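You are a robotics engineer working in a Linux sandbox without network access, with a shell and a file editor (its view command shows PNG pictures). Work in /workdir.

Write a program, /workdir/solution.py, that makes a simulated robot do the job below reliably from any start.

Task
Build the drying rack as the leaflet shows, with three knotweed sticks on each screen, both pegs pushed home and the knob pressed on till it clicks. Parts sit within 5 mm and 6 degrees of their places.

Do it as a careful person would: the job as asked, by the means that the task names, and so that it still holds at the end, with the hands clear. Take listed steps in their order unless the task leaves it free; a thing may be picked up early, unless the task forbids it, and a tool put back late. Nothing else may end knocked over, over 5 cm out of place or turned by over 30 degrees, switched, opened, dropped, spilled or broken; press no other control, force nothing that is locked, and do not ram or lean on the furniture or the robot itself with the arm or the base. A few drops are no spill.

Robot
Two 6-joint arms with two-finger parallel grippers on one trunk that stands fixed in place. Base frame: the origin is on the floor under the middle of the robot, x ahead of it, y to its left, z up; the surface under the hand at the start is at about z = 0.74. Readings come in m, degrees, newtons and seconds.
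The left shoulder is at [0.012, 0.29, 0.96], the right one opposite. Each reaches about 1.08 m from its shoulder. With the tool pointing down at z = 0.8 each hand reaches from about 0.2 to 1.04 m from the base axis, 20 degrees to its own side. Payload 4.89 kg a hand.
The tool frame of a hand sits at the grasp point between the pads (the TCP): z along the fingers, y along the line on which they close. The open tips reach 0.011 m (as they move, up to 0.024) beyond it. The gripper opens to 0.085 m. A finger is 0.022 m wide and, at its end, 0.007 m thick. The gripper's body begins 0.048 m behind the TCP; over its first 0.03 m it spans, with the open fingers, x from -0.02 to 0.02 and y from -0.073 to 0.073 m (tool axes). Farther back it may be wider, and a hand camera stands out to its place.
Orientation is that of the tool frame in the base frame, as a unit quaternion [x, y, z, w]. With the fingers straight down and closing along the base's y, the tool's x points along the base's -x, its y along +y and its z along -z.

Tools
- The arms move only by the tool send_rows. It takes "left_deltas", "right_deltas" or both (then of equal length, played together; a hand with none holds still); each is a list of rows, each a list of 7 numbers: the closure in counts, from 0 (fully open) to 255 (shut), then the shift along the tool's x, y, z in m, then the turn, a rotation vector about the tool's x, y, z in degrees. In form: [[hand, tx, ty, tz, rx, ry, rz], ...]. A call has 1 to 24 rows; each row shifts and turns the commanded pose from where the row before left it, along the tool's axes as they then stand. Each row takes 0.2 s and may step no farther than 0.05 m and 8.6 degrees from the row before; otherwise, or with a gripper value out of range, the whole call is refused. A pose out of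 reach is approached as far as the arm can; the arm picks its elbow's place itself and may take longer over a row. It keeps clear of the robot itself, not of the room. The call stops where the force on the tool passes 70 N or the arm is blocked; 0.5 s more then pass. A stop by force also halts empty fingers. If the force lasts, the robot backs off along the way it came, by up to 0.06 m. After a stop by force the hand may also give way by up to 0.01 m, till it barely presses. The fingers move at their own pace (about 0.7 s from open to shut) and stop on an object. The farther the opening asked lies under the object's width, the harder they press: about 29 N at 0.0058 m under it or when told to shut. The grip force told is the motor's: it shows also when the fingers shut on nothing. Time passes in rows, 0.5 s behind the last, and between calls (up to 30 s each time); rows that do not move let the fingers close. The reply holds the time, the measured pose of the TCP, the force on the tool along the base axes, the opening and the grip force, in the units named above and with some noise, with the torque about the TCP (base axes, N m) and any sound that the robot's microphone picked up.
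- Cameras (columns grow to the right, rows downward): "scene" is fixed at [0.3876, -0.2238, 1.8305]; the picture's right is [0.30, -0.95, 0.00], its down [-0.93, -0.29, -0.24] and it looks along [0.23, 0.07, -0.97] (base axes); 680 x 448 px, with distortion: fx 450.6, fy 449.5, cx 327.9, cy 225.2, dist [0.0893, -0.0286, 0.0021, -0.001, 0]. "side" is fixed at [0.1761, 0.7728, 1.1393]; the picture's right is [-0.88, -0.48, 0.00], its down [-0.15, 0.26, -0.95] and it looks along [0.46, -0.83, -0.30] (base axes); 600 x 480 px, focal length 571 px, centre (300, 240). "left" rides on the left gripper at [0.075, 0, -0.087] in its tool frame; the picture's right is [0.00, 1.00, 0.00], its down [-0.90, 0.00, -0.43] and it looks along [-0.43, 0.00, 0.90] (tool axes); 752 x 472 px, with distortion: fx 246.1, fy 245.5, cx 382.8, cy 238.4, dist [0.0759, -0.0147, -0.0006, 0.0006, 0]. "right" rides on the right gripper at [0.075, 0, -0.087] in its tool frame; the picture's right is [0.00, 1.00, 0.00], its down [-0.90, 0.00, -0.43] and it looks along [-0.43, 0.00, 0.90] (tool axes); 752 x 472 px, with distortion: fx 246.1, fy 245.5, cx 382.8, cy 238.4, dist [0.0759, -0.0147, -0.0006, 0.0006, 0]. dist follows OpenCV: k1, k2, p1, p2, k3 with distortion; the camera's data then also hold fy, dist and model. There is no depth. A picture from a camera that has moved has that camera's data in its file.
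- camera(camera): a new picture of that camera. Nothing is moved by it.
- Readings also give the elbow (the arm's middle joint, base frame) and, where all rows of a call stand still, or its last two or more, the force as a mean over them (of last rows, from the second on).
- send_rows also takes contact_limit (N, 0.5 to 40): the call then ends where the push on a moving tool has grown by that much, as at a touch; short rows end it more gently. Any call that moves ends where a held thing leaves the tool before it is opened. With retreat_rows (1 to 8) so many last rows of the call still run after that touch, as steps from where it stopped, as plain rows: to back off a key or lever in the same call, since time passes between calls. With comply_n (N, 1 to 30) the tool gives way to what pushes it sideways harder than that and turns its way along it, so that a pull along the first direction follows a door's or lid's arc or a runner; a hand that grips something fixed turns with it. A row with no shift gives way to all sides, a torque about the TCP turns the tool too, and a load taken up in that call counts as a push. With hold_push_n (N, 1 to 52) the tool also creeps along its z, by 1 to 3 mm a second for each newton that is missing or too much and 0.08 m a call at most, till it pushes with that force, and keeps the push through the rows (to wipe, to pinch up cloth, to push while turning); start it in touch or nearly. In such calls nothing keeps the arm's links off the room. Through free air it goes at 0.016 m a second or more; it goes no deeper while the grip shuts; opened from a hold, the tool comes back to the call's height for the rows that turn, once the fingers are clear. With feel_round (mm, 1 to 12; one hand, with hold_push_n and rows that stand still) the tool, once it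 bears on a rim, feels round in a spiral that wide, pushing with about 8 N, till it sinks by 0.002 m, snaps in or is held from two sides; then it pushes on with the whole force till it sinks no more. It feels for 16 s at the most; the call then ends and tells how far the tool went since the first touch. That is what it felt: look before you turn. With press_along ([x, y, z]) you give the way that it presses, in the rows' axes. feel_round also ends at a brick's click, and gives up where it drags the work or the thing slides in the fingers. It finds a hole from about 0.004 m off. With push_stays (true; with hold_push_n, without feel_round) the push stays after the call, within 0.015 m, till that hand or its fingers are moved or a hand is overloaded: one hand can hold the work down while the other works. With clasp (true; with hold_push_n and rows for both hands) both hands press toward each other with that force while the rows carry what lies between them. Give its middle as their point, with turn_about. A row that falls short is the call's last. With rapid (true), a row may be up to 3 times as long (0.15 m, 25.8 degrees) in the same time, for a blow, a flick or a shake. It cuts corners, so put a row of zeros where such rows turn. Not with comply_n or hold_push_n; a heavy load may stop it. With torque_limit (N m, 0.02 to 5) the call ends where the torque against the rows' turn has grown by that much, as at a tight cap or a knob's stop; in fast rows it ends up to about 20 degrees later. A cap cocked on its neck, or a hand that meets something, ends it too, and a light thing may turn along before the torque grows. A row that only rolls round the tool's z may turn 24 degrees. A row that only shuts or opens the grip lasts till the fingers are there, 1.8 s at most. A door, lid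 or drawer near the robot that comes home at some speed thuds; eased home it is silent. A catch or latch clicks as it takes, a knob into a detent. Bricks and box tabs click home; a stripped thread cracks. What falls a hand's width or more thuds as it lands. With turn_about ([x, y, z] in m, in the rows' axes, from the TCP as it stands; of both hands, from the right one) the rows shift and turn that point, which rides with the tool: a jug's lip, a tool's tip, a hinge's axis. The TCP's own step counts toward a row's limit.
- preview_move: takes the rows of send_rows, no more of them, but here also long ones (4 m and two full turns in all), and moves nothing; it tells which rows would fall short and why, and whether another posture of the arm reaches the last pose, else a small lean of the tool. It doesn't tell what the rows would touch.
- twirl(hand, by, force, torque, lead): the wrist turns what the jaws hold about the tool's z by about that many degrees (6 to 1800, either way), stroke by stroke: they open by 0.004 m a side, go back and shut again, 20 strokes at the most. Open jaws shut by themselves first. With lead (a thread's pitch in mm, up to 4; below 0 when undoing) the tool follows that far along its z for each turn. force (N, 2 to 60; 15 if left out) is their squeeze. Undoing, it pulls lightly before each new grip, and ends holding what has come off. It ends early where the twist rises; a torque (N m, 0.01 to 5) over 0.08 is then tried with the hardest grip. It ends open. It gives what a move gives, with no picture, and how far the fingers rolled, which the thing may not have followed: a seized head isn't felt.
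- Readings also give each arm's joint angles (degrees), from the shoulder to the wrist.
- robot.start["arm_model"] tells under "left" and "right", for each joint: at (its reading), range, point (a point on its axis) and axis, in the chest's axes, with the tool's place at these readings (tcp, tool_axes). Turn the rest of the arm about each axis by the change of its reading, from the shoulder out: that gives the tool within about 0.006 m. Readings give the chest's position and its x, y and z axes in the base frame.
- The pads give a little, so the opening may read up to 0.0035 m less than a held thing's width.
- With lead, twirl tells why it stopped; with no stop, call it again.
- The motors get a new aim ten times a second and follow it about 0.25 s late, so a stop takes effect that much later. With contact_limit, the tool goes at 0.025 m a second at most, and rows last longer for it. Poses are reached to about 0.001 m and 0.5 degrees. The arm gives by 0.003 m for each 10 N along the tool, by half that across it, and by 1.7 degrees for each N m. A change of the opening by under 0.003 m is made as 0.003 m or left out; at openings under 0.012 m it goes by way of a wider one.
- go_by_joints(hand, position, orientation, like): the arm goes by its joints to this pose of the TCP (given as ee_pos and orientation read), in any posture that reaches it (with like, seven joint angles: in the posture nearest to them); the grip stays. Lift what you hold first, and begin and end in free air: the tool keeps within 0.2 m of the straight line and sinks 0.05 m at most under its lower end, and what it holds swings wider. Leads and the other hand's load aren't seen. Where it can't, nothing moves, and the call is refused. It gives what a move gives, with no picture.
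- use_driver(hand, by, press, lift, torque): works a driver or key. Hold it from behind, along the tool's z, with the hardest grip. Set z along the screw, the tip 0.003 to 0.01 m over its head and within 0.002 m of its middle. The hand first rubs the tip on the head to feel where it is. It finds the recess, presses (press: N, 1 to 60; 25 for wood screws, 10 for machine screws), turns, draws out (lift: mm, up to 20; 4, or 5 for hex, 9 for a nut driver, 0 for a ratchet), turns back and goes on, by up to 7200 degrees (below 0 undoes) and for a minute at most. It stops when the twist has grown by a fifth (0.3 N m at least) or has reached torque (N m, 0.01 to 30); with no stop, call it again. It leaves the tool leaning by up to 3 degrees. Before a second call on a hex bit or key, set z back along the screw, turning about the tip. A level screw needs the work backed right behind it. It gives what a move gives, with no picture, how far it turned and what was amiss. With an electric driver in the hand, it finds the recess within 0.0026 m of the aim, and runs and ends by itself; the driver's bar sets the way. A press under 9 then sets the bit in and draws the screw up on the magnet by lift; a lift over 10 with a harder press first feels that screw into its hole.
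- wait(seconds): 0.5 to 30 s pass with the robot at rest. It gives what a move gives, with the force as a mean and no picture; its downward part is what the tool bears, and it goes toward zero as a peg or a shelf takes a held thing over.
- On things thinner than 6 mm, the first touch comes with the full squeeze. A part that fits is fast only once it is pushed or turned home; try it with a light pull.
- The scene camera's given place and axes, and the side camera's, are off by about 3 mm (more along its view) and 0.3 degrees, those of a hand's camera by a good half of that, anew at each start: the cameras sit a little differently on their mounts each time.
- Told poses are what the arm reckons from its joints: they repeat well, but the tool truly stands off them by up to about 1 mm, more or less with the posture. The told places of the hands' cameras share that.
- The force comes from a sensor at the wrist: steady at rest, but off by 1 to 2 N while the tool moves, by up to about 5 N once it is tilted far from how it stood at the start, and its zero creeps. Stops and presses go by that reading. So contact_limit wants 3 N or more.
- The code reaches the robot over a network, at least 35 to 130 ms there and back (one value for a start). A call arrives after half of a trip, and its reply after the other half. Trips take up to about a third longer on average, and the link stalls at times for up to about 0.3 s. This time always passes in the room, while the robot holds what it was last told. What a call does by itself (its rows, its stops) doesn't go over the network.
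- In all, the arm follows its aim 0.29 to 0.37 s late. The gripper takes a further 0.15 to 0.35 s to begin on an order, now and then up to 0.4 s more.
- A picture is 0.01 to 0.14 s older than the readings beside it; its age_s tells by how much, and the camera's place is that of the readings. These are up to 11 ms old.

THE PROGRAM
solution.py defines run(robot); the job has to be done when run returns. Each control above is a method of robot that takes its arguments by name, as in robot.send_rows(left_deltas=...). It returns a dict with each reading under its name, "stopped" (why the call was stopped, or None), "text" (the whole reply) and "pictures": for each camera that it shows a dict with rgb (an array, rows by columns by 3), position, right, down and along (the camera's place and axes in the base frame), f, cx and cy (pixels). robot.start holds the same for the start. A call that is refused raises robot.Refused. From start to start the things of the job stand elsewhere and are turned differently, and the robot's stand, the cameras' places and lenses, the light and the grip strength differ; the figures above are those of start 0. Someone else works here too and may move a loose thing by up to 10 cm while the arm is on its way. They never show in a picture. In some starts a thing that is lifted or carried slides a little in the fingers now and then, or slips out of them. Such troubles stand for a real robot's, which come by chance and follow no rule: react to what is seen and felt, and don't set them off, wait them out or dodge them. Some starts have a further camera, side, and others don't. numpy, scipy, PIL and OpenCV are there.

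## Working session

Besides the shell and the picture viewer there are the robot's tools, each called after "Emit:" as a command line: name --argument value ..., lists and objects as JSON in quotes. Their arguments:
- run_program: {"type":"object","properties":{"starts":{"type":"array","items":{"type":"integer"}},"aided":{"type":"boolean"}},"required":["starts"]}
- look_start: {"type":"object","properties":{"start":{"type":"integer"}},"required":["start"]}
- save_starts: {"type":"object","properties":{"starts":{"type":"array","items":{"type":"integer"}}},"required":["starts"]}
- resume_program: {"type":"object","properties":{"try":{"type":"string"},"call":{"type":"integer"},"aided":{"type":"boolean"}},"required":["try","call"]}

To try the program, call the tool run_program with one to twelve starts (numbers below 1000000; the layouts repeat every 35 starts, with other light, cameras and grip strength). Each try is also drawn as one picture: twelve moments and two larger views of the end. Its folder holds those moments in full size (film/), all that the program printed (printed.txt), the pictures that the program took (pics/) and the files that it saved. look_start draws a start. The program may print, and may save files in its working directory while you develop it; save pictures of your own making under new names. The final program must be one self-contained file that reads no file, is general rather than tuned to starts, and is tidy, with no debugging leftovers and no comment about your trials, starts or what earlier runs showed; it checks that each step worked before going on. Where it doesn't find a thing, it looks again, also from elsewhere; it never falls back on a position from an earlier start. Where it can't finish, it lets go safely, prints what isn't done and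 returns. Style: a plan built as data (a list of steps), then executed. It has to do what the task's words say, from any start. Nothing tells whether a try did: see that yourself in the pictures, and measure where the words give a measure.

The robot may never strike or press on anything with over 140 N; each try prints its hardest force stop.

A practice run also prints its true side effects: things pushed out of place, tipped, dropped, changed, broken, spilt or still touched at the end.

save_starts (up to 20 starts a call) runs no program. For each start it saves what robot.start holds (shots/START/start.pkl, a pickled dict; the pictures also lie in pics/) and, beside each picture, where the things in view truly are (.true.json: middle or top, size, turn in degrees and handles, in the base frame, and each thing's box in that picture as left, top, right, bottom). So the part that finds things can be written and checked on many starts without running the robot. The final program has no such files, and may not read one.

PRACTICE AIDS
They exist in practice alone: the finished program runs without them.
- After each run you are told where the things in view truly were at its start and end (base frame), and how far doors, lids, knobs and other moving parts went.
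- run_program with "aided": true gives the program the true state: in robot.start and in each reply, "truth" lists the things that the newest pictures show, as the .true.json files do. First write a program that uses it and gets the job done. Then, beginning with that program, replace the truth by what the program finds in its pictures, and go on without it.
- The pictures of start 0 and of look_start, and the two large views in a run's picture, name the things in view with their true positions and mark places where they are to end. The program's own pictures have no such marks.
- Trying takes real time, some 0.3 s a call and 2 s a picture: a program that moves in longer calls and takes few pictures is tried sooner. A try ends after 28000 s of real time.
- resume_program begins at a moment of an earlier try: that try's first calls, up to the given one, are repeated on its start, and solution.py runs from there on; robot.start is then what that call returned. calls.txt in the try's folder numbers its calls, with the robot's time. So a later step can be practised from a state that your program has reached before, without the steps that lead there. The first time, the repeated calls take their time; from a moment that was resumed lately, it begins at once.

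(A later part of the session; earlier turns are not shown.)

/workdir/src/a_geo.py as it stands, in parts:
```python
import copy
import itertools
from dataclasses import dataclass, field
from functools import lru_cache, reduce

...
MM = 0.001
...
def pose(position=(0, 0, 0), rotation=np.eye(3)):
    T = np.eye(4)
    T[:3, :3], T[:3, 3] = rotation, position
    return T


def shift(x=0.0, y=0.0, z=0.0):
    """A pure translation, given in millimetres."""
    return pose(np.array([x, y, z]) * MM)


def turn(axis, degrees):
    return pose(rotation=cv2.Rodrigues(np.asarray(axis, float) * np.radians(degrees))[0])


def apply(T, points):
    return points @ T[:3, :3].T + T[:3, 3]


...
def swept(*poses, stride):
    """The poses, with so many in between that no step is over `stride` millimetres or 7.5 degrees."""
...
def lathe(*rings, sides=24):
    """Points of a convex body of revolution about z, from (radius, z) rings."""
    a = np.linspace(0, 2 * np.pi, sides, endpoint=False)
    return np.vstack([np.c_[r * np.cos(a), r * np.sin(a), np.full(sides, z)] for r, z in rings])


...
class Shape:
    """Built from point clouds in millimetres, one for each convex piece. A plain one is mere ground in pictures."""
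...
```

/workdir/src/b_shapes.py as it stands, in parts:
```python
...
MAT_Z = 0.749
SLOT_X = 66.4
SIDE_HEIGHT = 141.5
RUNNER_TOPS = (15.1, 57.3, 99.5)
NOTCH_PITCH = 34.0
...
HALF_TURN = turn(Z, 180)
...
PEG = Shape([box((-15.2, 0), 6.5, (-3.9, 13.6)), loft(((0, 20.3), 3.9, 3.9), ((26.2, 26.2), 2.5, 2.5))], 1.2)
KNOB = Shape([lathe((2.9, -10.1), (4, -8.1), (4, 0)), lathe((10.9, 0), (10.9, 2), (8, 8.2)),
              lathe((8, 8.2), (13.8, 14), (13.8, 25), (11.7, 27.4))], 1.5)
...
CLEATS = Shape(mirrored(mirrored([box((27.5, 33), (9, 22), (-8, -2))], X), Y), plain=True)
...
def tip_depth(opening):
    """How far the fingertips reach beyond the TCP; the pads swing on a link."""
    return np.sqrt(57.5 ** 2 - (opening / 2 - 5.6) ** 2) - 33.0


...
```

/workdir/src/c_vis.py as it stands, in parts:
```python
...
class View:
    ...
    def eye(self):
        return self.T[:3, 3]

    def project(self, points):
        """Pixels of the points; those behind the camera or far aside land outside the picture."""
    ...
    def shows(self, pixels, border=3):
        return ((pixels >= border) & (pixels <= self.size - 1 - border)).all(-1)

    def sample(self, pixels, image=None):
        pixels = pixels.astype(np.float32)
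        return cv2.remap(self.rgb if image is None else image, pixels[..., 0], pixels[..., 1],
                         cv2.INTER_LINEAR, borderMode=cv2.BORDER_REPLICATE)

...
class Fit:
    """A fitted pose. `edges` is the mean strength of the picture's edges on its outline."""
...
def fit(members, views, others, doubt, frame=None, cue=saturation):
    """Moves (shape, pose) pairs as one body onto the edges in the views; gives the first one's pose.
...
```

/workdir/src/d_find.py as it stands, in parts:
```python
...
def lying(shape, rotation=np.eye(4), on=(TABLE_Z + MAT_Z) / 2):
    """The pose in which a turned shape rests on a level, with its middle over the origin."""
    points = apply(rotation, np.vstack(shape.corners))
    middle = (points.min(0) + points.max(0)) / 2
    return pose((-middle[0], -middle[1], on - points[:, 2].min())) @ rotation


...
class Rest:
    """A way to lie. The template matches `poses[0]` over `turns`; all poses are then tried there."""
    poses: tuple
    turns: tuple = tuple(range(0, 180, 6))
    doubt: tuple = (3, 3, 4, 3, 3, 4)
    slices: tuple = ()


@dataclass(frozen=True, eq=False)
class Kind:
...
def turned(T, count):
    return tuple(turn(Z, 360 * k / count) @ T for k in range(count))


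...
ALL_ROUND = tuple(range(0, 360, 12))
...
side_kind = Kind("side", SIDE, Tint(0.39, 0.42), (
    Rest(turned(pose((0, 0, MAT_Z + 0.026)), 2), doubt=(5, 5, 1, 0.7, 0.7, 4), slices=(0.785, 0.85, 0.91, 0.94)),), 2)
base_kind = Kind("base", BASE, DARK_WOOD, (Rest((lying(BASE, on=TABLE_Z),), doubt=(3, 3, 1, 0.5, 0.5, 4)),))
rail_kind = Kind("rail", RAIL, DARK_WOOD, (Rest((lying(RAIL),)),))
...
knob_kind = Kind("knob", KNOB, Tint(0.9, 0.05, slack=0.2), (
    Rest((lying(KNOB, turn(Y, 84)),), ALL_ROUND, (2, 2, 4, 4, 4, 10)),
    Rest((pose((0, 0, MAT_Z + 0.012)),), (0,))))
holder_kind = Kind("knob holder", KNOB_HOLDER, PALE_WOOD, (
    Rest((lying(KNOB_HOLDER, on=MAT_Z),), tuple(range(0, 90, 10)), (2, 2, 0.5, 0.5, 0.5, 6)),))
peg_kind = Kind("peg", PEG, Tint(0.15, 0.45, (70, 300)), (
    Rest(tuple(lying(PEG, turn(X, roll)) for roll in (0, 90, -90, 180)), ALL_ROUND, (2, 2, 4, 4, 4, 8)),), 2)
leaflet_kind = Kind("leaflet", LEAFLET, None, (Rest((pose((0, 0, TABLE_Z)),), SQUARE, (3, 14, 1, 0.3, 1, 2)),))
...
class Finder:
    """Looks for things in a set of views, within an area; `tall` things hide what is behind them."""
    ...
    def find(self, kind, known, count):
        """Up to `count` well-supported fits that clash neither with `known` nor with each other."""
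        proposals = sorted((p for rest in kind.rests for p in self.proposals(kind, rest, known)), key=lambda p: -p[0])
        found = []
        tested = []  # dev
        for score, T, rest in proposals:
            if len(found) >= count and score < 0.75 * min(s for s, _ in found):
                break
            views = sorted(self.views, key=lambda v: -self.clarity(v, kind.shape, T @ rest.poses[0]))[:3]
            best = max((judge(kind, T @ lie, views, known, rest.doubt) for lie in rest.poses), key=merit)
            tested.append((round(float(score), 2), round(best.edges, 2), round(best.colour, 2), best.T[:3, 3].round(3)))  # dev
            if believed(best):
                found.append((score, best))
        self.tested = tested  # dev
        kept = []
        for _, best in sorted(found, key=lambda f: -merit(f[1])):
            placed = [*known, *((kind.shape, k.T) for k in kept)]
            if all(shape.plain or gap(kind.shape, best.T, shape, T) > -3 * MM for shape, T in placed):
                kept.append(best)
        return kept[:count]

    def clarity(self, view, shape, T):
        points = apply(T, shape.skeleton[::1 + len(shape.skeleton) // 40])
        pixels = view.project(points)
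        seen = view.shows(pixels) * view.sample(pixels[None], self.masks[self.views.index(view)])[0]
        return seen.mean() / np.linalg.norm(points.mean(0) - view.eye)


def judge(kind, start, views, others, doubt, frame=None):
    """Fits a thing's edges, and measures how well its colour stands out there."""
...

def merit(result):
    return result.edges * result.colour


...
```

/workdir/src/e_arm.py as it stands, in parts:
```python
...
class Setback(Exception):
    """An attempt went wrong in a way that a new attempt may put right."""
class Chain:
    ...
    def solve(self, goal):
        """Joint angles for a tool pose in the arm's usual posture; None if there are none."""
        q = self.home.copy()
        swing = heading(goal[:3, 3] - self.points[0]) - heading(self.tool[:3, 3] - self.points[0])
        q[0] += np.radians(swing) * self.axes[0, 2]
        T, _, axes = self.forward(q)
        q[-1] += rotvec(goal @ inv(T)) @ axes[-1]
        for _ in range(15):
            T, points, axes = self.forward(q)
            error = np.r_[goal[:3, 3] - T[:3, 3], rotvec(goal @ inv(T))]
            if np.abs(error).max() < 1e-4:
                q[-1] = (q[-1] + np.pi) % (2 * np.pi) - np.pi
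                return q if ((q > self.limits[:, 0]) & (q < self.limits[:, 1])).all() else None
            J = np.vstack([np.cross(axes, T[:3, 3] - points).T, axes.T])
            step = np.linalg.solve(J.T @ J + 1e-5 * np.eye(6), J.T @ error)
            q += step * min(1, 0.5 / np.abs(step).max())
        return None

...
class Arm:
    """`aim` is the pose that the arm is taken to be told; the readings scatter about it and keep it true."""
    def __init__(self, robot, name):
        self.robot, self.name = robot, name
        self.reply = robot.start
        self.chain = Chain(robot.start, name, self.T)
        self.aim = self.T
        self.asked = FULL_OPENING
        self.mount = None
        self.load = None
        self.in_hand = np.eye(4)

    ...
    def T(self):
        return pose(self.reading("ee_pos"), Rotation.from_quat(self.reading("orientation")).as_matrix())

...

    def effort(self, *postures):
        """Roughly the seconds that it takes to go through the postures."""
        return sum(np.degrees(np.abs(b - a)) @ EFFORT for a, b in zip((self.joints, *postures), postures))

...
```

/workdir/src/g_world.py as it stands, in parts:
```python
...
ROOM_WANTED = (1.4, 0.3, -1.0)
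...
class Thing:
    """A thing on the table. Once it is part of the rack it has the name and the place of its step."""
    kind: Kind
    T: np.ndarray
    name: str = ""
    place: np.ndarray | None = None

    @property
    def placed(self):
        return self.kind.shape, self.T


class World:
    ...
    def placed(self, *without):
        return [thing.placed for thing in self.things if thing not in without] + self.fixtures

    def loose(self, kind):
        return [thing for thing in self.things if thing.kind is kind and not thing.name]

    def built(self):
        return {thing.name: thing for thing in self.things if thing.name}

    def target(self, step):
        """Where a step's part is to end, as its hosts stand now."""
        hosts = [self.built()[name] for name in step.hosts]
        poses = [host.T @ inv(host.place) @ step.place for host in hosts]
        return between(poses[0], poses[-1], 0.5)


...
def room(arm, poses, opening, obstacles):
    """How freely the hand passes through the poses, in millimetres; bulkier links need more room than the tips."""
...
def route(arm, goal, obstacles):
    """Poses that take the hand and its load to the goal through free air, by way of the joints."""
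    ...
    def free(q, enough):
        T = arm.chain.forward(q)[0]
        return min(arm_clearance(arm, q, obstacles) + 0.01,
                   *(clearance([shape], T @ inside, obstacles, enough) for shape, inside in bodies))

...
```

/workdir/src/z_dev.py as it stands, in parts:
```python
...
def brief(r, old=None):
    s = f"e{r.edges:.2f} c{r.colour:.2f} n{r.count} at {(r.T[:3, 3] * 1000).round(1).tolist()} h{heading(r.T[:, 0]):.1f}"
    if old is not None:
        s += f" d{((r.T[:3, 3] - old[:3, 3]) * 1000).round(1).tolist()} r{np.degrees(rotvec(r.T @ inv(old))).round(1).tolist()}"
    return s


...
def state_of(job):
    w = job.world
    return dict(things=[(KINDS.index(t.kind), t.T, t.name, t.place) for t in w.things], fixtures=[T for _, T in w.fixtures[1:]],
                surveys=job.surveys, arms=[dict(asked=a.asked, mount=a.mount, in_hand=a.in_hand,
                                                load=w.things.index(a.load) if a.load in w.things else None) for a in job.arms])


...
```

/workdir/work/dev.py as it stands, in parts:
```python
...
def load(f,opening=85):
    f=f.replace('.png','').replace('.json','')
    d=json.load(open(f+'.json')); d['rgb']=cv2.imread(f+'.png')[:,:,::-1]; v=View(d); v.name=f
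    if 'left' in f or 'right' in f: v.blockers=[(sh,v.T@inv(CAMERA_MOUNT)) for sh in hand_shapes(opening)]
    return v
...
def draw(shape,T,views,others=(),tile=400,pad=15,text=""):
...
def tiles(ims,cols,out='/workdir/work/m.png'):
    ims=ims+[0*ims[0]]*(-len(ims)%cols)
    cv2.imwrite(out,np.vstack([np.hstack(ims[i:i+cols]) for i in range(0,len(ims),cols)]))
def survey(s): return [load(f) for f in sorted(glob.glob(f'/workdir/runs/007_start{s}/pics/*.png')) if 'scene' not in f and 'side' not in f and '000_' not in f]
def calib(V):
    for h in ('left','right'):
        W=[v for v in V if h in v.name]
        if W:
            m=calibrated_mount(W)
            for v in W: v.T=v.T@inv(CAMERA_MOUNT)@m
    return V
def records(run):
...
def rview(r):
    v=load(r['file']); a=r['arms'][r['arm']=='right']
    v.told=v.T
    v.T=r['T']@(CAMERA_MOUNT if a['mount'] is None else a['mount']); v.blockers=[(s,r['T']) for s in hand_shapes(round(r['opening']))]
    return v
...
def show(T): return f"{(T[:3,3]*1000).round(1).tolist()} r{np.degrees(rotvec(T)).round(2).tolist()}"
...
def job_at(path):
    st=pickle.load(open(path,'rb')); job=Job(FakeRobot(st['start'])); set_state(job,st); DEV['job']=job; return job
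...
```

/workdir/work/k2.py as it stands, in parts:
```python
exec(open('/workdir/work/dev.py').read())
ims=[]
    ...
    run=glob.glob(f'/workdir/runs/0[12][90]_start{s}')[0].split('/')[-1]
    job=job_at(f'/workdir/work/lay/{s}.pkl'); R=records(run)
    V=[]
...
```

View /workdir/work/m.png

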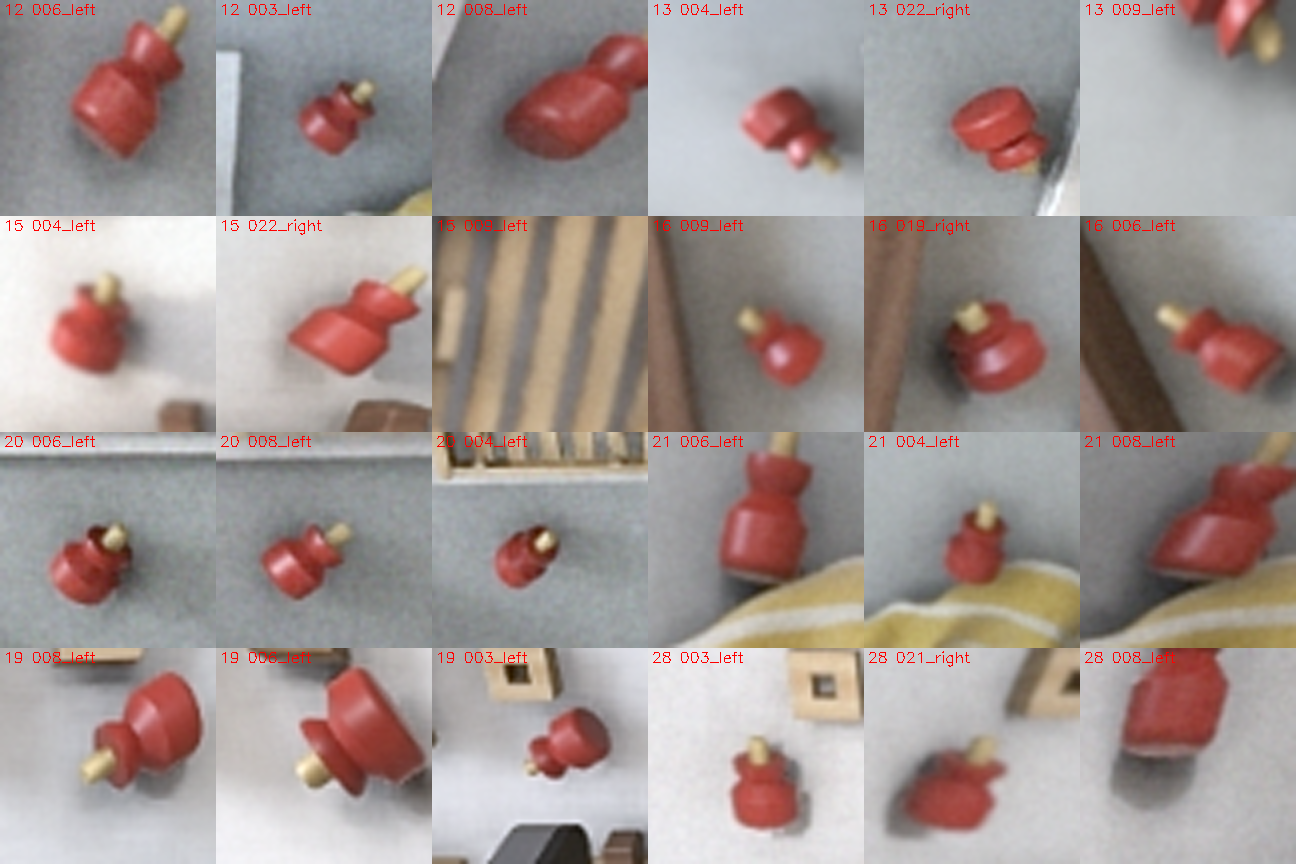

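```bash
cd /workdir && cp -r src work/src_ctx3 && python - <<'E'
import re
p='src/d_find.py'; s=open(p).read()
s=s.replace('''    Rest((lying(KNOB, turn(Y, 84)),), ALL_ROUND, (2, 2, 4, 4, 4, 10)),
    Rest((pose((0, 0, MAT_Z + 0.012)),), (0,))))''','''    Rest(turned(shift(x=-6) @ lying(KNOB, turn(Y, 90)), 8), (0,), (2.5, 2.5, 3, 2, 2, 12)),
    Rest((pose((0, 0, MAT_Z + 0.012)),), (0,), (3, 3, 1, 1, 1, 1))))''')
s=s.replace('''            views = sorted(self.views, key=lambda v: -self.clarity(v, kind.shape, T @ rest.poses[0]))[:3]
''','''            views = self.clearest(kind.shape, T @ rest.poses[0])
''')
s=s.replace('''    def clarity(self, view, shape, T):
        points = apply(T, shape.skeleton[::1 + len(shape.skeleton) // 40])
        pixels = view.project(points)
        seen = view.shows(pixels) * view.sample(pixels[None], self.masks[self.views.index(view)])[0]
        return seen.mean() / np.linalg.norm(points.mean(0) - view.eye)
''','''    def clearest(self, shape, T):
        """The three views that show most of a placed shape, and from nearest."""
        points = apply(T, shape.skeleton[::1 + len(shape.skeleton) // 40])
        scores = []
        for view, mask in zip(self.views, self.masks):
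            pixels = view.project(points)
            seen = view.shows(pixels) * view.sample(pixels[None], mask)[0]
            scores.append(seen.mean() / np.linalg.norm(points.mean(0) - view.eye))
        return [self.views[k] for k in np.argsort(scores)[::-1][:3]]
''')
open(p,'w').write(s)
E
cat >> work/dev.py <<'E'
def layout_views(s):
    if s<12: return calib(survey(s))
    run=glob.glob(f'/workdir/runs/0[12][90]_start{s}')[0].split('/')[-1]
    arms=pickle.load(open(f'/workdir/work/lay/{s}.pkl','rb'))['arms']; V=[]
    for r in records(run).values():
        r['arms']=arms; V.append(rview(r))
    return V
E
cat > work/k3.py <<'E'
exec(open('/workdir/work/dev.py').read())
os.chdir('/tmp')
for s in map(int,sys.argv[1:]):
    job=job_at(f'/workdir/work/lay/{s}.pkl'); V=layout_views(s); w=job.world
    old=w.loose(knob_kind)[0]; w.things.remove(old)
    F=Finder(V,[t.placed for t in w.things if t.kind is side_kind]); f=F.find(knob_kind,w.placed(),1)
    r=f[0]; w.things.append(Thing(knob_kind,r.T))
    print(s,f"e{r.edges:.2f} c{r.colour:.2f} z{apply(r.T,np.array([0,0,.0195]))[2]*1000:.1f} tilt {np.degrees(np.arccos(r.T[2,2])):.0f} was {np.degrees(np.arccos(old.T[2,2])):.0f}",[t[:3] for t in F.tested[:3]], 'pegs',[(round(t.T[2,3]*1000),round(np.degrees(np.arccos(t.T[2,2])))) for t in w.loose(peg_kind)])
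    st=pickle.load(open(f'/workdir/work/lay/{s}.pkl','rb')); st['things']=state_of(job)['things']; pickle.dump(st,open(f'/workdir/work/lay/{s}.pkl','wb'))
E
(python work/k3.py $(seq 0 17) > /tmp/a.txt & python work/k3.py $(seq 18 34) > /tmp/b.txt; wait); cat /tmp/a.txt /tmp/b.txt
```

```text
0 e0.77 c0.74 z752.4 tilt 96 was 95 [(0.72, 0.77, 0.74)] pegs [(744, 3), (754, 2)]
1 e0.79 c0.79 z761.8 tilt 94 was 95 [(0.7, 0.79, 0.79), (0.65, 0.42, 0.68)] pegs [(754, 6), (753, 1)]
2 e0.68 c0.77 z760.5 tilt 94 was 95 [(0.76, 0.39, 0.61), (0.73, 0.68, 0.77)] pegs [(750, 1), (750, 1)]
3 e0.71 c0.85 z782.1 tilt 1 was 4 [(0.87, 0.71, 0.85)] pegs [(754, 2), (742, 3)]
4 e0.53 c0.71 z762.1 tilt 92 was 9 [(0.7, 0.3, 0.53), (0.69, 0.53, 0.71)] pegs [(760, 170), (752, 2)]
5 e0.81 c0.82 z761.3 tilt 94 was 96 [(0.71, 0.36, 0.63), (0.7, 0.81, 0.82)] pegs [(751, 2), (752, 1)]
6 e0.60 c0.71 z759.5 tilt 93 was 2 [(0.79, 0.38, 0.65), (0.77, 0.6, 0.71)] pegs [(753, 2), (747, 3)]
7 e0.76 c0.78 z761.9 tilt 95 was 96 [(0.71, 0.76, 0.78), (0.69, 0.36, 0.6)] pegs [(743, 0), (753, 2)]
8 e0.65 c0.66 z762.6 tilt 92 was 91 [(0.76, 0.49, 0.59), (0.69, 0.65, 0.66)] pegs [(754, 1), (743, 2)]
9 e0.72 c0.72 z761.1 tilt 95 was 95 [(0.72, 0.38, 0.58), (0.72, 0.72, 0.72)] pegs [(752, 4), (751, 1)]
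10 e0.69 c0.80 z764.2 tilt 95 was 96 [(0.78, 0.41, 0.72), (0.74, 0.69, 0.8)] pegs [(752, 3), (751, 6)]
11 e0.76 c0.78 z758.7 tilt 96 was 94 [(0.69, 0.76, 0.78), (0.67, 0.39, 0.56)] pegs [(750, 1), (750, 3)]
12 e0.78 c0.80 z752.1 tilt 95 was 4 [(0.69, 0.78, 0.8), (0.53, 0.25, 0.42)] pegs [(751, 2), (752, 3)]
13 e0.72 c0.70 z751.2 tilt 91 was 91 [(0.59, 0.72, 0.7)] pegs [(752, 2), (753, 2)]
14 e0.79 c0.89 z781.1 tilt 1 was 3 [(0.87, 0.79, 0.89)] pegs [(753, 1), (754, 1)]
15 e0.71 c0.74 z761.6 tilt 94 was 1 [(0.72, 0.71, 0.74), (0.61, 0.37, 0.49)] pegs [(753, 2), (750, 0)]
16 e0.61 c0.72 z752.2 tilt 96 was 98 [(0.61, 0.61, 0.72)] pegs [(753, 1), (752, 3)]
17 e0.79 c0.86 z779.5 tilt 1 was 2 [(0.87, 0.79, 0.86)] pegs [(752, 0), (752, 1)]
18 e0.80 c0.88 z780.5 tilt 0 was 0 [(0.9, 0.8, 0.88)] pegs [(744, 1), (755, 2)]
19 e0.80 c0.79 z762.4 tilt 95 was 96 [(0.75, 0.8, 0.79), (0.68, 0.51, 0.69)] pegs [(744, 4), (754, 9)]
20 e0.74 c0.73 z755.8 tilt 94 was 94 [(0.68, 0.74, 0.73), (0.52, 0.31, 0.38)] pegs [(752, 2), (755, 3)]
21 e0.72 c0.71 z753.3 tilt 95 was 6 [(0.62, 0.72, 0.71), (0.47, 0.36, 0.51), (0.38, 0.41, 0.53)] pegs [(755, 5), (753, 2)]
22 e0.79 c0.91 z780.2 tilt 0 was 1 [(0.89, 0.79, 0.91)] pegs [(753, 3), (754, 1)]
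23 e0.67 c0.79 z763.2 tilt 94 was 94 [(0.71, 0.67, 0.79), (0.69, 0.49, 0.52)] pegs [(753, 2), (752, 2)]
24 e0.70 c0.77 z762.7 tilt 94 was 95 [(0.73, 0.7, 0.77), (0.68, 0.45, 0.61)] pegs [(755, 2), (754, 3)]
25 e0.71 c0.75 z762.7 tilt 93 was 93 [(0.72, 0.71, 0.75), (0.69, 0.53, 0.67)] pegs [(754, 2), (753, 2)]
26 e0.77 c0.89 z780.9 tilt 0 was 1 [(0.9, 0.77, 0.89)] pegs [(745, 2), (753, 1)]
27 e0.78 c0.74 z762.2 tilt 94 was 95 [(0.69, 0.78, 0.74), (0.67, 0.39, 0.63)] pegs [(753, 1), (753, 2)]
28 e0.65 c0.76 z761.3 tilt 92 was 92 [(0.75, 0.65, 0.76), (0.61, 0.3, 0.62), (0.47, 0.38, 0.6)] pegs [(750, 5), (752, 2)]
29 e0.72 c0.74 z762.3 tilt 94 was 94 [(0.67, 0.72, 0.74), (0.64, 0.35, 0.64)] pegs [(751, 3), (750, 2)]
30 e0.79 c0.87 z781.1 tilt 0 was 1 [(0.85, 0.79, 0.87)] pegs [(754, 2), (755, 1)]
31 e0.58 c0.76 z779.6 tilt 0 was 9 [(0.88, 0.58, 0.76)] pegs [(747, 4), (756, 2)]
32 e0.74 c0.84 z779.0 tilt 1 was 2 [(0.87, 0.74, 0.84)] pegs [(750, 5), (741, 5)]
33 e0.67 c0.77 z760.2 tilt 94 was 95 [(0.69, 0.39, 0.52), (0.66, 0.67, 0.77)] pegs [(751, 3), (750, 2)]
34 e0.58 c0.72 z762.1 tilt 94 was 95 [(0.72, 0.58, 0.72), (0.64, 0.37, 0.56)] pegs [(751, 1), (744, 2)]
```

```bash
cd /workdir && cat > work/k4.py <<'E'
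exec(open('/workdir/work/dev.py').read())
os.chdir('/tmp')
from scipy.optimize import minimize
# layout 4 peg
job=job_at('/workdir/work/lay/4.pkl'); V=layout_views(4); p=job.world.loose(peg_kind)[0]; F=Finder(V); W=F.clearest(PEG,p.T)
print(show(p.T))
ims=draw(PEG,p.T,W,tile=300)
job=job_at('/workdir/work/lay/0.pkl'); k=job.world.loose(knob_kind)[0]
V=calib([load(f) for f in sorted(glob.glob('/workdir/runs/008_start0/pics/07[58]_left.png'))])
r=judge(knob_kind,k.T,V,[],(3,3,3,3,3,5)); print(brief(r))
ims+=draw(KNOB,r.T,V,tile=300,pad=6)
sets=[(V,r.T)]
for s in (1,5,19,27,14,22,12,7):
    job=job_at(f'/workdir/work/lay/{s}.pkl'); k=job.world.loose(knob_kind)[0]; sets.append((Finder(layout_views(s)).clearest(KNOB,k.T),k.T))
def mk(p): return Shape([lathe((2.9,-10.1),(4,-8.1),(4,0)),lathe((p[0],0),(p[0],p[1]),(p[2],p[3])),lathe((p[2],p[3]),(p[4],p[5]),(p[6],p[7]),(p[8],p[9]))],1.5)
def score(p):
    S=mk(p); rs=[fit([(S,T)],V,[],(1,1,1,2,2,2)) for V,T in sets]
    return np.mean([r.edges for r in rs]),rs
p=np.array([10.9,2,8,8.2,13.8,14,13.8,25,11.7,27.4]); best,_=score(p); print(best)
p[4]=14.2;p[6]=13.2; best,_=score(p); print(best)
for step in (0.6,0.3):
  for i in range(10):
    for d in (step,-step):
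        while True:
            q=p.copy(); q[i]+=d*(2 if i%2 else 1); sc,_=score(q)
            if sc>best+0.001: p,best=q,sc
            else: break
  print(p,best)
sc,rs=score(p); print([round(np.degrees(np.arccos(r.T[2,2])),1) for r in rs])
ims+=draw(mk(p),rs[0].T,sets[0][0],tile=300,pad=6)+draw(mk(p),rs[3].T,sets[3][0][:1],tile=300,pad=6)
tiles(ims,4)
E
time python work/k4.py
```

```text
[602.5, 327.0, 759.6] r[-117.72, 125.94, 9.95]
e0.74 c0.82 n234 at [833.5, 110.8, 756.7] h-97.1
0.7835408198125546
0.6825284991975847
[10.9  2.   8.6  8.2 13.6 14.  13.8 25.  11.1 27.4] 0.7875090249036423
[10.9  2.   8.6  8.2 13.6 14.  13.8 25.  11.1 27.4] 0.7875090249036423
[95.3, 95.1, 96.4, 96.7, 96.2, 2.3, 1.0, 96.1, 97.3]
real	0m28.246s
user	0m53.802s
sys	0m0.454s
```

View /workdir/work/m.png

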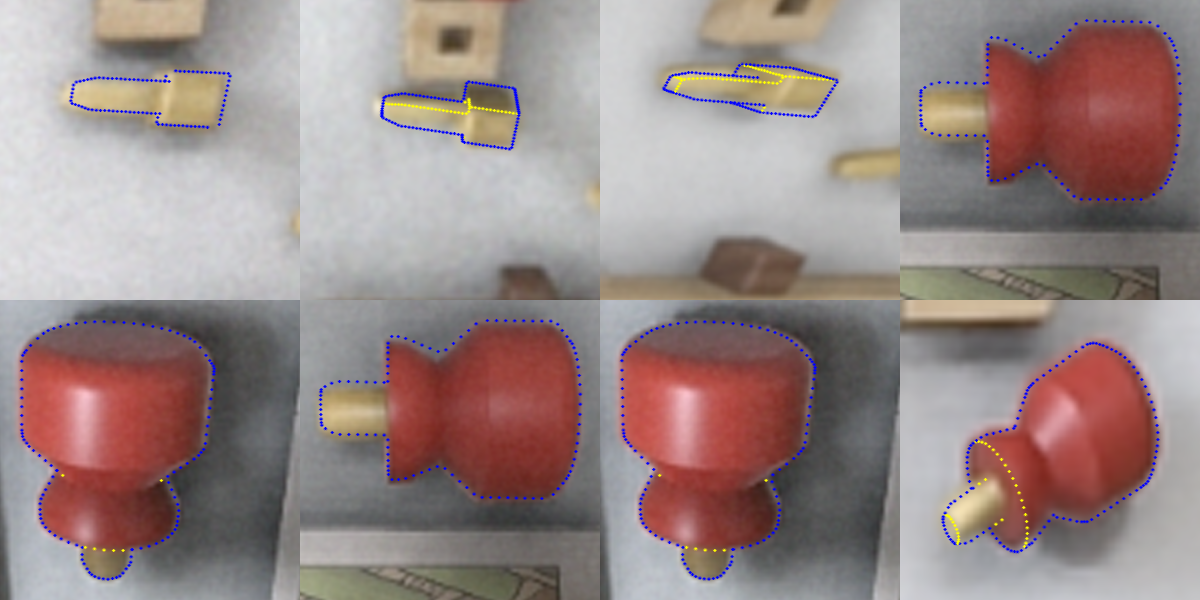

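```bash
cd /workdir && python - <<'E'
p='src/d_find.py'; s=open(p).read()
def rep(a,b):
    global s
    assert a in s, a
    s=s.replace(a,b)
rep('''    """A way to lie. The template matches `poses[0]` over `turns`; all poses are then tried there."""
''','''    """A way to lie. The template matches `poses[0]` over `turns`; all poses are then tried there.

    `levels` are the millimetres by which it rests lower or higher than these poses: on the table or on a mat.
    """
''')
rep('''    slices: tuple = ()
''','''    slices: tuple = ()
    levels: tuple = (-4.5, 4.5)
    odds: float = 1.0
''')
rep('''doubt=(5, 5, 1, 0.7, 0.7, 4), slices=(0.785, 0.85, 0.91, 0.94)),), 2)''','''doubt=(5, 5, 1, 0.7, 0.7, 4),
         slices=(0.785, 0.85, 0.91, 0.94), levels=(0,)),), 2)''')
rep('''doubt=(3, 3, 1, 0.5, 0.5, 4)),))''','''doubt=(3, 3, 1, 0.5, 0.5, 4), levels=(0,)),))''')
rep("lying(KNOB, turn(Y, 90))","lying(KNOB, turn(Y, 96))")
rep("(0,), (3, 3, 1, 1, 1, 1))))","(0,), (3, 3, 1, 1, 1, 1), levels=(0,))))")
rep("(2, 2, 0.5, 0.5, 0.5, 6)),))","(2, 2, 0.5, 0.5, 0.5, 6), levels=(0,)),))")
rep('''    Rest(tuple(lying(PEG, turn(X, roll)) for roll in (0, 90, -90, 180)), ALL_ROUND, (2, 2, 4, 4, 4, 8)),), 2)''',
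'''    Rest((lying(PEG),), ALL_ROUND, (2, 2, 4, 4, 4, 8)),
    Rest(tuple(lying(PEG, turn(X, roll)) for roll in (90, -90, 180)), ALL_ROUND, (2, 2, 4, 4, 4, 8), odds=0.8)), 2)''')
rep('''            tested.append(''','''            best.colour *= rest.odds
            tested.append(''')
rep('''                found.append((score, best))''','''                found.append((score, settled(kind, best, views, known) if kind.tint else best))''')
rep('''def merit(result):''','''def settled(kind, free, views, others):
    """The same thing at rest on a level, unless the freely fitted pose suits the pictures clearly better."""
    up, middle = free.T[2, :3], apply(free.T, kind.shape.middle)
    rest, lie = max(((rest, lie) for rest in kind.rests for lie in rest.poses), key=lambda pair: pair[1][2, :3] @ up)
    upright = Rotation.align_vectors([Z], [free.T[:3, :3] @ lie[2, :3]])[0].as_matrix() @ free.T[:3, :3]
    sight, results = middle - views[0].eye, []
    for level in rest.levels:
        moved = middle + sight * (apply(lie, kind.shape.middle)[2] + level * MM - middle[2]) / min(sight[2], -0.02)
        start = pose(moved - upright @ kind.shape.middle, upright)
        results.append(fit([(kind.shape, start)], views, others, (1.5, 1.5, 0.3, 0.3, 0.3, 1.5), cue=kind.cue))
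    best = max(results, key=lambda result: result.edges)
    return Fit(best.T, best.edges, best.count, free.colour) if best.edges > free.edges - 0.05 else free


def merit(result):''')
open(p,'w').write(s)

p='src/e_arm.py'; s=open(p).read()
rep('''                return q if ((q > self.limits[:, 0]) & (q < self.limits[:, 1])).all() else None''',
'''                within = ((q > self.limits[:, 0]) & (q < self.limits[:, 1])).all()
                return q if within and abs(axes[3] @ axes[5]) < 0.94 else None''')
rep('''        self.load = None
        self.in_hand''','''        self.load = None
        self.in_hand''')
rep('''    def effort(self''','''    def holds(self, width):
        return abs(self.opening - width) < 3.5

    def effort(self''')
open(p,'w').write(s)
E
cat > src/f_plan.py <<'E'


# ---------------------------------------------------------------------------
# The plan: how each kind of part is held, and the steps of the leaflet
# ---------------------------------------------------------------------------

SAME = (np.eye(4),)
EITHER_WAY = (np.eye(4), HALF_TURN)


@dataclass(frozen=True, eq=False)
class Handling:
    """Lengths in millimetres. All lists have their likeliest entry first.

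    width, openings, release: the opening while it is held, before it is taken, and to let go of it
    grasps: (rank, pose of the tool in the part's frame); a lower rank is better
    spins:  turns that leave the part looking the same, to choose from when taking it
    play:   how far it may stand off its place in the rack, along and about its own axes
    """
    width: float
    openings: tuple
    release: float
    grasps: tuple
    spins: tuple
    play: tuple


def grasp(tips, camera_heading, lean, width):
    """The fingertips at a point, from above; the hand leans towards its camera by `lean`."""
    return shift(*tips) @ turn(Z, camera_heading) @ turn(Y, lean) @ turn(X, 180) @ shift(z=-tip_depth(width))


def corner(lean):
    """How far a leaning pad's corner hangs below the middle of its tip."""
    return 11 * abs(np.sin(np.radians(lean)))


HANDLING = {
    side_kind: Handling(
        10, (32, 22), 24,
        tuple((abs(lean), grasp((0, 0, 145 + corner(lean)), end, lean, 10))
              for lean in (0, 12, -12, 24, -24) for end in (90, -90)),
        SAME, (0.5, 0.5, 0.3, 0.15, 0.4, 0.3)),
    screen_kind: Handling(
        16, (32, 22), 25,
        tuple(enumerate(grasp((0, -63 - 11 * np.cos(np.radians(lean)), 3 + corner(lean)), end, lean, 15)
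                        for end, lean in ((90, -30), (90, -18), (-90, 15), (90, -4), (-90, 3), (-90, 30)))),
        SAME, (1, 1, 0.3, 0.2, 0.2, 0.6)),
    stick_kind: Handling(
        16, (30, 24, 20), 20,
        tuple(enumerate(grasp((along, 0, -depth - 0.3 * corner(lean)), 0, lean, 16) for depth in (4, 2.5) for along, lean in (
            (15, 0), (2, 0), (36, 0), (-20, 0), (12, -12), (0, 15), (12, -25), (0, 28)))),
        tuple(turn(X, roll) @ end for roll in (0, 8, -8) for end in EITHER_WAY), (2, 0.7, 0.5, 0.1, 0.5, 0.5)),
    rail_kind: Handling(
        44, (60, 52), 54,
        tuple(enumerate(grasp((along, 0, 2.5 + corner(lean)), 0, lean, 44) for lean in (0, 15, -15) for along in (0, 25, -25))),
        EITHER_WAY, (1.5, 0.8, 0.3, 0.2, 0.2, 0.5)),
    peg_kind: Handling(
        13, (28, 20), 21,
        tuple(enumerate(grasp((along, 0, -1.7 + corner(lean)), end, lean, 13) for end, lean in (
            (180, 10), (180, 0), (180, -12), (180, 25), (0, 0), (0, 15), (0, -15), (180, -25), (0, 28), (0, -28))
            for along in (-8, -3))),
        SAME, (1, 0.5, 0.3, 1, 1, 2)),
    knob_kind: Handling(
        27.6, (44, 35), 38,
        tuple(enumerate(shift(z=18) @ grasp((0, 0, 0), 0, lean, 27.6) @ shift(z=6)
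                        for lean in (15, 0, -15, -82, 48, -68, -96, 60, -52, 36, -38))),
        tuple(turn(Z, angle) for angle in (180, 0, 168, 192, 90, -90, 45, -45, 135, -135)), (0.5, 0.5, 1, 1, 1, 0.1)),
}


@dataclass(frozen=True, eq=False)
class Step:
    """An action on the part `name`, whose `place` is given in the rack's frame; the `hosts` take that part.

    way_in:  offsets from its seat through which the part comes; it is looked at in the first two
    seats:   offsets from its place at which it may be let go, best first
    way_out: how far the hand then backs off, in millimetres
    """
    action: str
    name: str
    kind: Kind
    place: np.ndarray
    hosts: tuple = ()
    way_in: tuple = ()
    seats: tuple = SAME
    way_out: float = 45

    def __str__(self):
        return f"{self.action} the {self.name}"


STICK_SEATS = tuple(shift(0, aside, drop) @ turn(X, roll) @ end for drop, aside, roll in (
    (1.5, 0, 0), (3.5, 0, 0), (3, 0, 12), (3, 0, -12), (5, 0, 0), (5, 0, 13), (5, 0, -13), (5.5, 3, 0), (5.5, -3, 0),
    (8, 3, 0), (8, -3, 0), (8, 0, 14), (8, 0, -14)) for end in EITHER_WAY)
KNOB_SEATS = tuple(turn(Z, side * angle) for angle in (90, 65, 115, 40, 140, 15, 165) for side in (1, -1))
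PEG_LEFT_OUT = 12


def leaflet_steps():
    """The rack's frame: origin on top of the base, x along it, front towards -y."""
    ends = {"first": np.eye(4), "second": HALF_TURN}
    sides = tuple(f"{end} side" for end in ends)
    steps = [Step("fit", f"{end} side", side_kind, T @ shift(-SLOT_X), ("base",), (shift(z=55), shift(z=30)))
             for end, T in ends.items()]
    for level, height in zip(("bottom", "middle", "top"), RUNNER_TOPS):
        screen = Step("fit", f"{level} screen", screen_kind, shift(0, 0.6, height), sides,
                      (shift(0, -140, 8), shift(0, -118, 6), shift(0, -3, 4)), (shift(z=0.5),))
        steps.append(screen)
        for notch, y in (("front", -NOTCH_PITCH), ("middle", 0), ("back", NOTCH_PITCH)):
            steps.append(Step("fit", f"{notch} stick of the {screen.name}", stick_kind, screen.place @ shift(0, y, 12),
                              (screen.name,), (shift(z=155 - height), shift(z=20)), STICK_SEATS, max(45, 135 - height)))
    steps.append(Step("fit", "rail", rail_kind, shift(z=SIDE_HEIGHT), sides, (shift(z=60), shift(z=36)), EITHER_WAY))
    for end, T in ends.items():
        peg = f"{end} peg", peg_kind, T @ shift(-SLOT_X - 5, 0, SIDE_HEIGHT + 15.9), (f"{end} side",)
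        steps += [Step("fit", *peg, (shift(-33, 0, 12), shift(x=-19)), (shift(-PEG_LEFT_OUT, 0, 0.9),)), Step("push home", *peg)]
    knob = "knob", knob_kind, shift(z=SIDE_HEIGHT + 12), ("rail",)
    return steps + [Step("fit", *knob, (shift(z=35), shift(z=15)), KNOB_SEATS), Step("press on", *knob)]


PLAN = leaflet_steps()
E
python - <<'E'
p='/workdir/src/g_world.py'; s=open(p).read()
def rep(a,b):
    global s
    assert a in s, a
    s=s.replace(a,b)
rep('''    place: np.ndarray | None = None

''','''    place: np.ndarray | None = None
    spoilt: Counter = field(default_factory=Counter)

''')
rep('''        """Where a step's part is to end, as its hosts stand now."""
        hosts = [self.built()[name] for name in step.hosts]
        poses = [host.T @ inv(host.place) @ step.place for host in hosts]
''','''        """Where a step's part is to end, as its hosts stand now; without hosts its place is in the robot's frame."""
        hosts = [self.built()[name] for name in step.hosts]
        poses = [host.T @ inv(host.place) @ step.place for host in hosts] or [step.place]
''')
open(p,'w').write(s)
p='/workdir/src/a_geo.py'; s=open(p).read()
rep("import itertools\n","import itertools\nfrom collections import Counter\n")
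open(p,'w').write(s)
E
git -C /workdir status >/dev/null 2>&1; rm src/h_job.py
cat > src/h_choose.py <<'E'


# ---------------------------------------------------------------------------
# Choosing a part, a hand and a grasp
# ---------------------------------------------------------------------------

HOVER = 50


@dataclass
class Choice:
    """One way to do a step: which part, hand, grasp and spin (by number), opening and seat."""
    thing: Thing
    arm: Arm
    grasp: int
    spin: int
    opening: float
    seat: np.ndarray

    @property
    def hold(self):
        return HANDLING[self.thing.kind].grasps[self.grasp][1]

    @property
    def taking(self):
        return self.thing.T @ HANDLING[self.thing.kind].spins[self.spin] @ self.hold


def way(world, step, seat, in_hand):
    """The tool's poses on a part's way in, down to its seat."""
    target = world.target(step)
    return [target @ offset @ seat @ inv(in_hand) for offset in (*step.way_in, np.eye(4))]


def seat_room(world, step, arm, seat, in_hand, things):
    poses = way(world, step, seat, in_hand)
    poses = [*swept(*poses, stride=25)[::-1], *swept(poses[-1], poses[-1] @ shift(z=-step.way_out), stride=25)]
    return room(arm, poses, HANDLING[step.kind].release, world.placed(*things))


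def pick_room(world, thing, arm, T, opening):
    obstacles = world.placed(thing)
    if thing.kind is stick_kind and abs(thing.T[2, 3] - MAT_Z - 8 * MM) < 2.5 * MM:
        obstacles.append((CLEATS, thing.T))
    return room(arm, [*swept(T, T @ shift(z=-HOVER), stride=17), shift(z=HOVER) @ T], opening, obstacles)


def choose(world, arms, step, things, rooms=ROOM_WANTED):
    """The handiest of the best grasps that have room both where a part lies and where it is to go; or None."""
    handling, target = HANDLING[step.kind], world.target(step)
    holds = [hold for _, hold in handling.grasps]
    alone = things if len(things) == 1 else ()

    @lru_cache(maxsize=None)
    def setting(arm, g, s):
        return seat_room(world, step, arm, step.seats[s], inv(holds[g]), alone)

    @lru_cache(maxsize=None)
    def taking(thing, arm, g, p, opening):
        return pick_room(world, thing, arm, thing.T @ handling.spins[p] @ holds[g], opening)

    @lru_cache(maxsize=None)
    def options(rank):
        found = []
        for g, arm in itertools.product((g for g, entry in enumerate(handling.grasps) if entry[0] == rank), arms):
            picks = [(thing, p, arm.chain.solve(thing.T @ spin @ holds[g]))
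                     for thing in things for p, spin in enumerate(handling.spins) if thing.spoilt[arm, g, p] < 2]
            picks = [pick for pick in picks if pick[2] is not None]
            for s, seat in enumerate(step.seats if picks else ()):
                last = arm.chain.solve(target @ seat @ holds[g])
                found += [(arm.effort(first, last) + 3 * (s // 2) + p // 2, thing, arm, g, p, s)
                          for thing, p, first in picks if last is not None]
        return sorted(found, key=lambda option: option[0])

    ranks = sorted({rank for rank, _ in handling.grasps})
    for rank, wanted in sorted(itertools.product(ranks, rooms), key=lambda pair: pair[1] < 0):
        for _, thing, arm, g, p, s in options(rank):
            for opening in handling.openings:
                if taking(thing, arm, g, p, opening) >= wanted and setting(arm, g, s) >= wanted:
                    note("choice", arm.name, "wanted", wanted, "grasp", g, "spin", p, "opening", opening, "seat", s)  # dev
                    return Choice(thing, arm, g, p, opening, step.seats[s])
    return None


def choose_approach(world, arms, poses, opening, things):
    """The first of the tool poses that an empty hand can come to along its fingers, and the handiest arm for it."""
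    for wanted, T in itertools.product(ROOM_WANTED, poses):
        path = swept(T, T @ shift(z=-HOVER), stride=17)
        able = [arm for arm in arms if room(arm, path, opening, world.placed(*things)) >= wanted]
        if able:
            return min(able, key=lambda arm: arm.effort(arm.chain.solve(T))), T
    raise Setback("no hand can get there")
E
cat > src/i_job.py <<'E'


DOWN = turn(Y, 180)
PARKING = {"left": pose((0.36, 0.62, 1.10)) @ DOWN, "right": pose((0.36, -0.70, 1.10)) @ DOWN}
SURVEYED = (side_kind, leaflet_kind, *mat_kinds, base_kind, rail_kind, screen_kind, stick_kind, knob_kind, holder_kind, peg_kind)
class Job:
    def __init__(self, robot):
        self.arms = [Arm(robot, name) for name in ("left", "right")]
        self.world = World()
        self.surveys = 0
def run(robot): pass
E
cat > work/p1.py <<'E'
exec(open('/workdir/work/dev.py').read())
os.chdir('/tmp')
import io
def note(*a): LOG.append(a)
def teleport(arm,T):
    q=arm.chain.solve(T); r=dict(arm.reply); full=np.array(r[f'{arm.name}_joint angles'],float); full[arm.chain.used]=np.degrees(q)
    r[f'{arm.name}_joint angles']=full; r[f'{arm.name}_ee_pos']=T[:3,3]; r[f'{arm.name}_orientation']=Rotation.from_matrix(T[:3,:3]).as_quat(); arm.reply=r
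def opening(arm,w): arm.reply=dict(arm.reply); arm.reply[f'{arm.name}_grip_width']=w/1000
for s in map(int,sys.argv[1:]):
    job=job_at(f'/workdir/work/lay/{s}.pkl'); w=job.world; out=[]; t0=time.time()
    for a in job.arms: teleport(a,PARKING[a.name])
    for step in PLAN:
        if step.action!='fit': continue
        LOG=[]; things=w.loose(step.kind)
        c=choose(w,job.arms,step,things) if things else None
        if c is None:
            out.append(f"[{'NO' if things else 'unseen'} {step.name[:12]}]"); t=things[0] if things else Thing(step.kind,np.eye(4))
            if not things: w.things.append(t)
        else:
            t=c.thing; l=LOG[-1]; out.append(f"{c.arm.name[0]}{c.grasp}"+{1.4:'',0.3:'~',-1.0:'!'}[l[3]])
            try:
                for a in job.arms:
                    if a is not c.arm: teleport(a,PARKING[a.name])
                opening(c.arm,c.opening); route(c.arm,c.taking@shift(z=-HOVER),w.placed()); teleport(c.arm,shift(z=HOVER)@c.taking)
                opening(c.arm,HANDLING[step.kind].width); c.arm.load,c.arm.in_hand=t,inv(c.hold); W=way(w,step,c.seat,c.arm.in_hand)
                route(c.arm,W[0],w.placed(t)); teleport(c.arm,W[-1]@shift(z=-step.way_out))
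            except Setback as e: out.append(f'[ROUTE {c.arm.load is not None}]')
            c.arm.load=None
        t.T=w.target(step); t.name,t.place=step.name,step.place
    print(s,' '.join(out),f'{time.time()-t0:.0f}s',flush=True)
E
cat > work/mk.py <<'E'
exec(open('/workdir/work/dev.py').read())
os.chdir('/tmp')
for s in map(int,sys.argv[1:]):
    job=job_at(f'/workdir/work/lay/{s}.pkl'); V=layout_views(s); w=job.world; F=Finder(V); o=[]
    if s==4: w.things=[t for t in w.things if t.kind is not peg_kind]; w.things+=[Thing(peg_kind,r.T) for r in F.find(peg_kind,w.placed(),2)]
    for t in w.things:
        if t.kind.tint:
            W=F.clearest(*t.placed); r=judge(t.kind,t.T,W,w.placed(t),(1,1,1,1,1,1)); q=settled(t.kind,r,W,w.placed(t)); t.T=q.T
            if q is r: o.append((t.kind.name,round(r.T[2,3]*1000),round(np.degrees(np.arccos(r.T[2,2])))))
    st=pickle.load(open(f'/workdir/work/lay/{s}.pkl','rb')); st['things']=state_of(job)['things']; pickle.dump(st,open(f'/workdir/work/lay/{s}.pkl','wb'))
    print(s,'free:',o)
E
export OMP_NUM_THREADS=1 OPENBLAS_NUM_THREADS=1; (python work/mk.py $(seq 0 17) > /tmp/a.txt & python work/mk.py $(seq 18 34) > /tmp/b.txt; wait); cat /tmp/a.txt /tmp/b.txt | cut -c1-200
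```

```text
0 free: []
1 free: [('stick', 753, 7)]
2 free: []
3 free: []
4 free: []
5 free: [('stick', 745, 2), ('stick', 754, 8)]
6 free: [('screen', 750, 7)]
7 free: []
8 free: []
9 free: []
10 free: [('screen', 748, 6), ('stick', 750, 4)]
11 free: [('knob', 761, 97)]
12 free: []
13 free: [('knob', 751, 91)]
14 free: []
15 free: []
16 free: []
17 free: [('screen', 748, 7), ('stick', 756, 10)]
18 free: []
19 free: [('stick', 755, 7)]
20 free: [('stick', 755, 7)]
21 free: []
22 free: []
23 free: []
24 free: []
25 free: []
26 free: [('stick', 751, 2)]
27 free: [('stick', 752, 5)]
28 free: [('stick', 755, 8)]
29 free: [('stick', 743, 1)]
30 free: [('stick', 749, 4)]
31 free: []
32 free: []
33 free: [('stick', 752, 7), ('peg', 750, 2), ('knob', 762, 95)]
34 free: []
```

```bash
cd /workdir && export OMP_NUM_THREADS=1 OPENBLAS_NUM_THREADS=1; (python work/p1.py $(seq 0 17) > /tmp/a.txt 2>&1 & python work/p1.py $(seq 18 34) > /tmp/b.txt 2>&1; wait); cat /tmp/a.txt /tmp/b.txt | cut -c1-200
```

```text
Still running in the background as job /tmp/bash_jobs.1000/f8d999d67236 (pid 4635).
```

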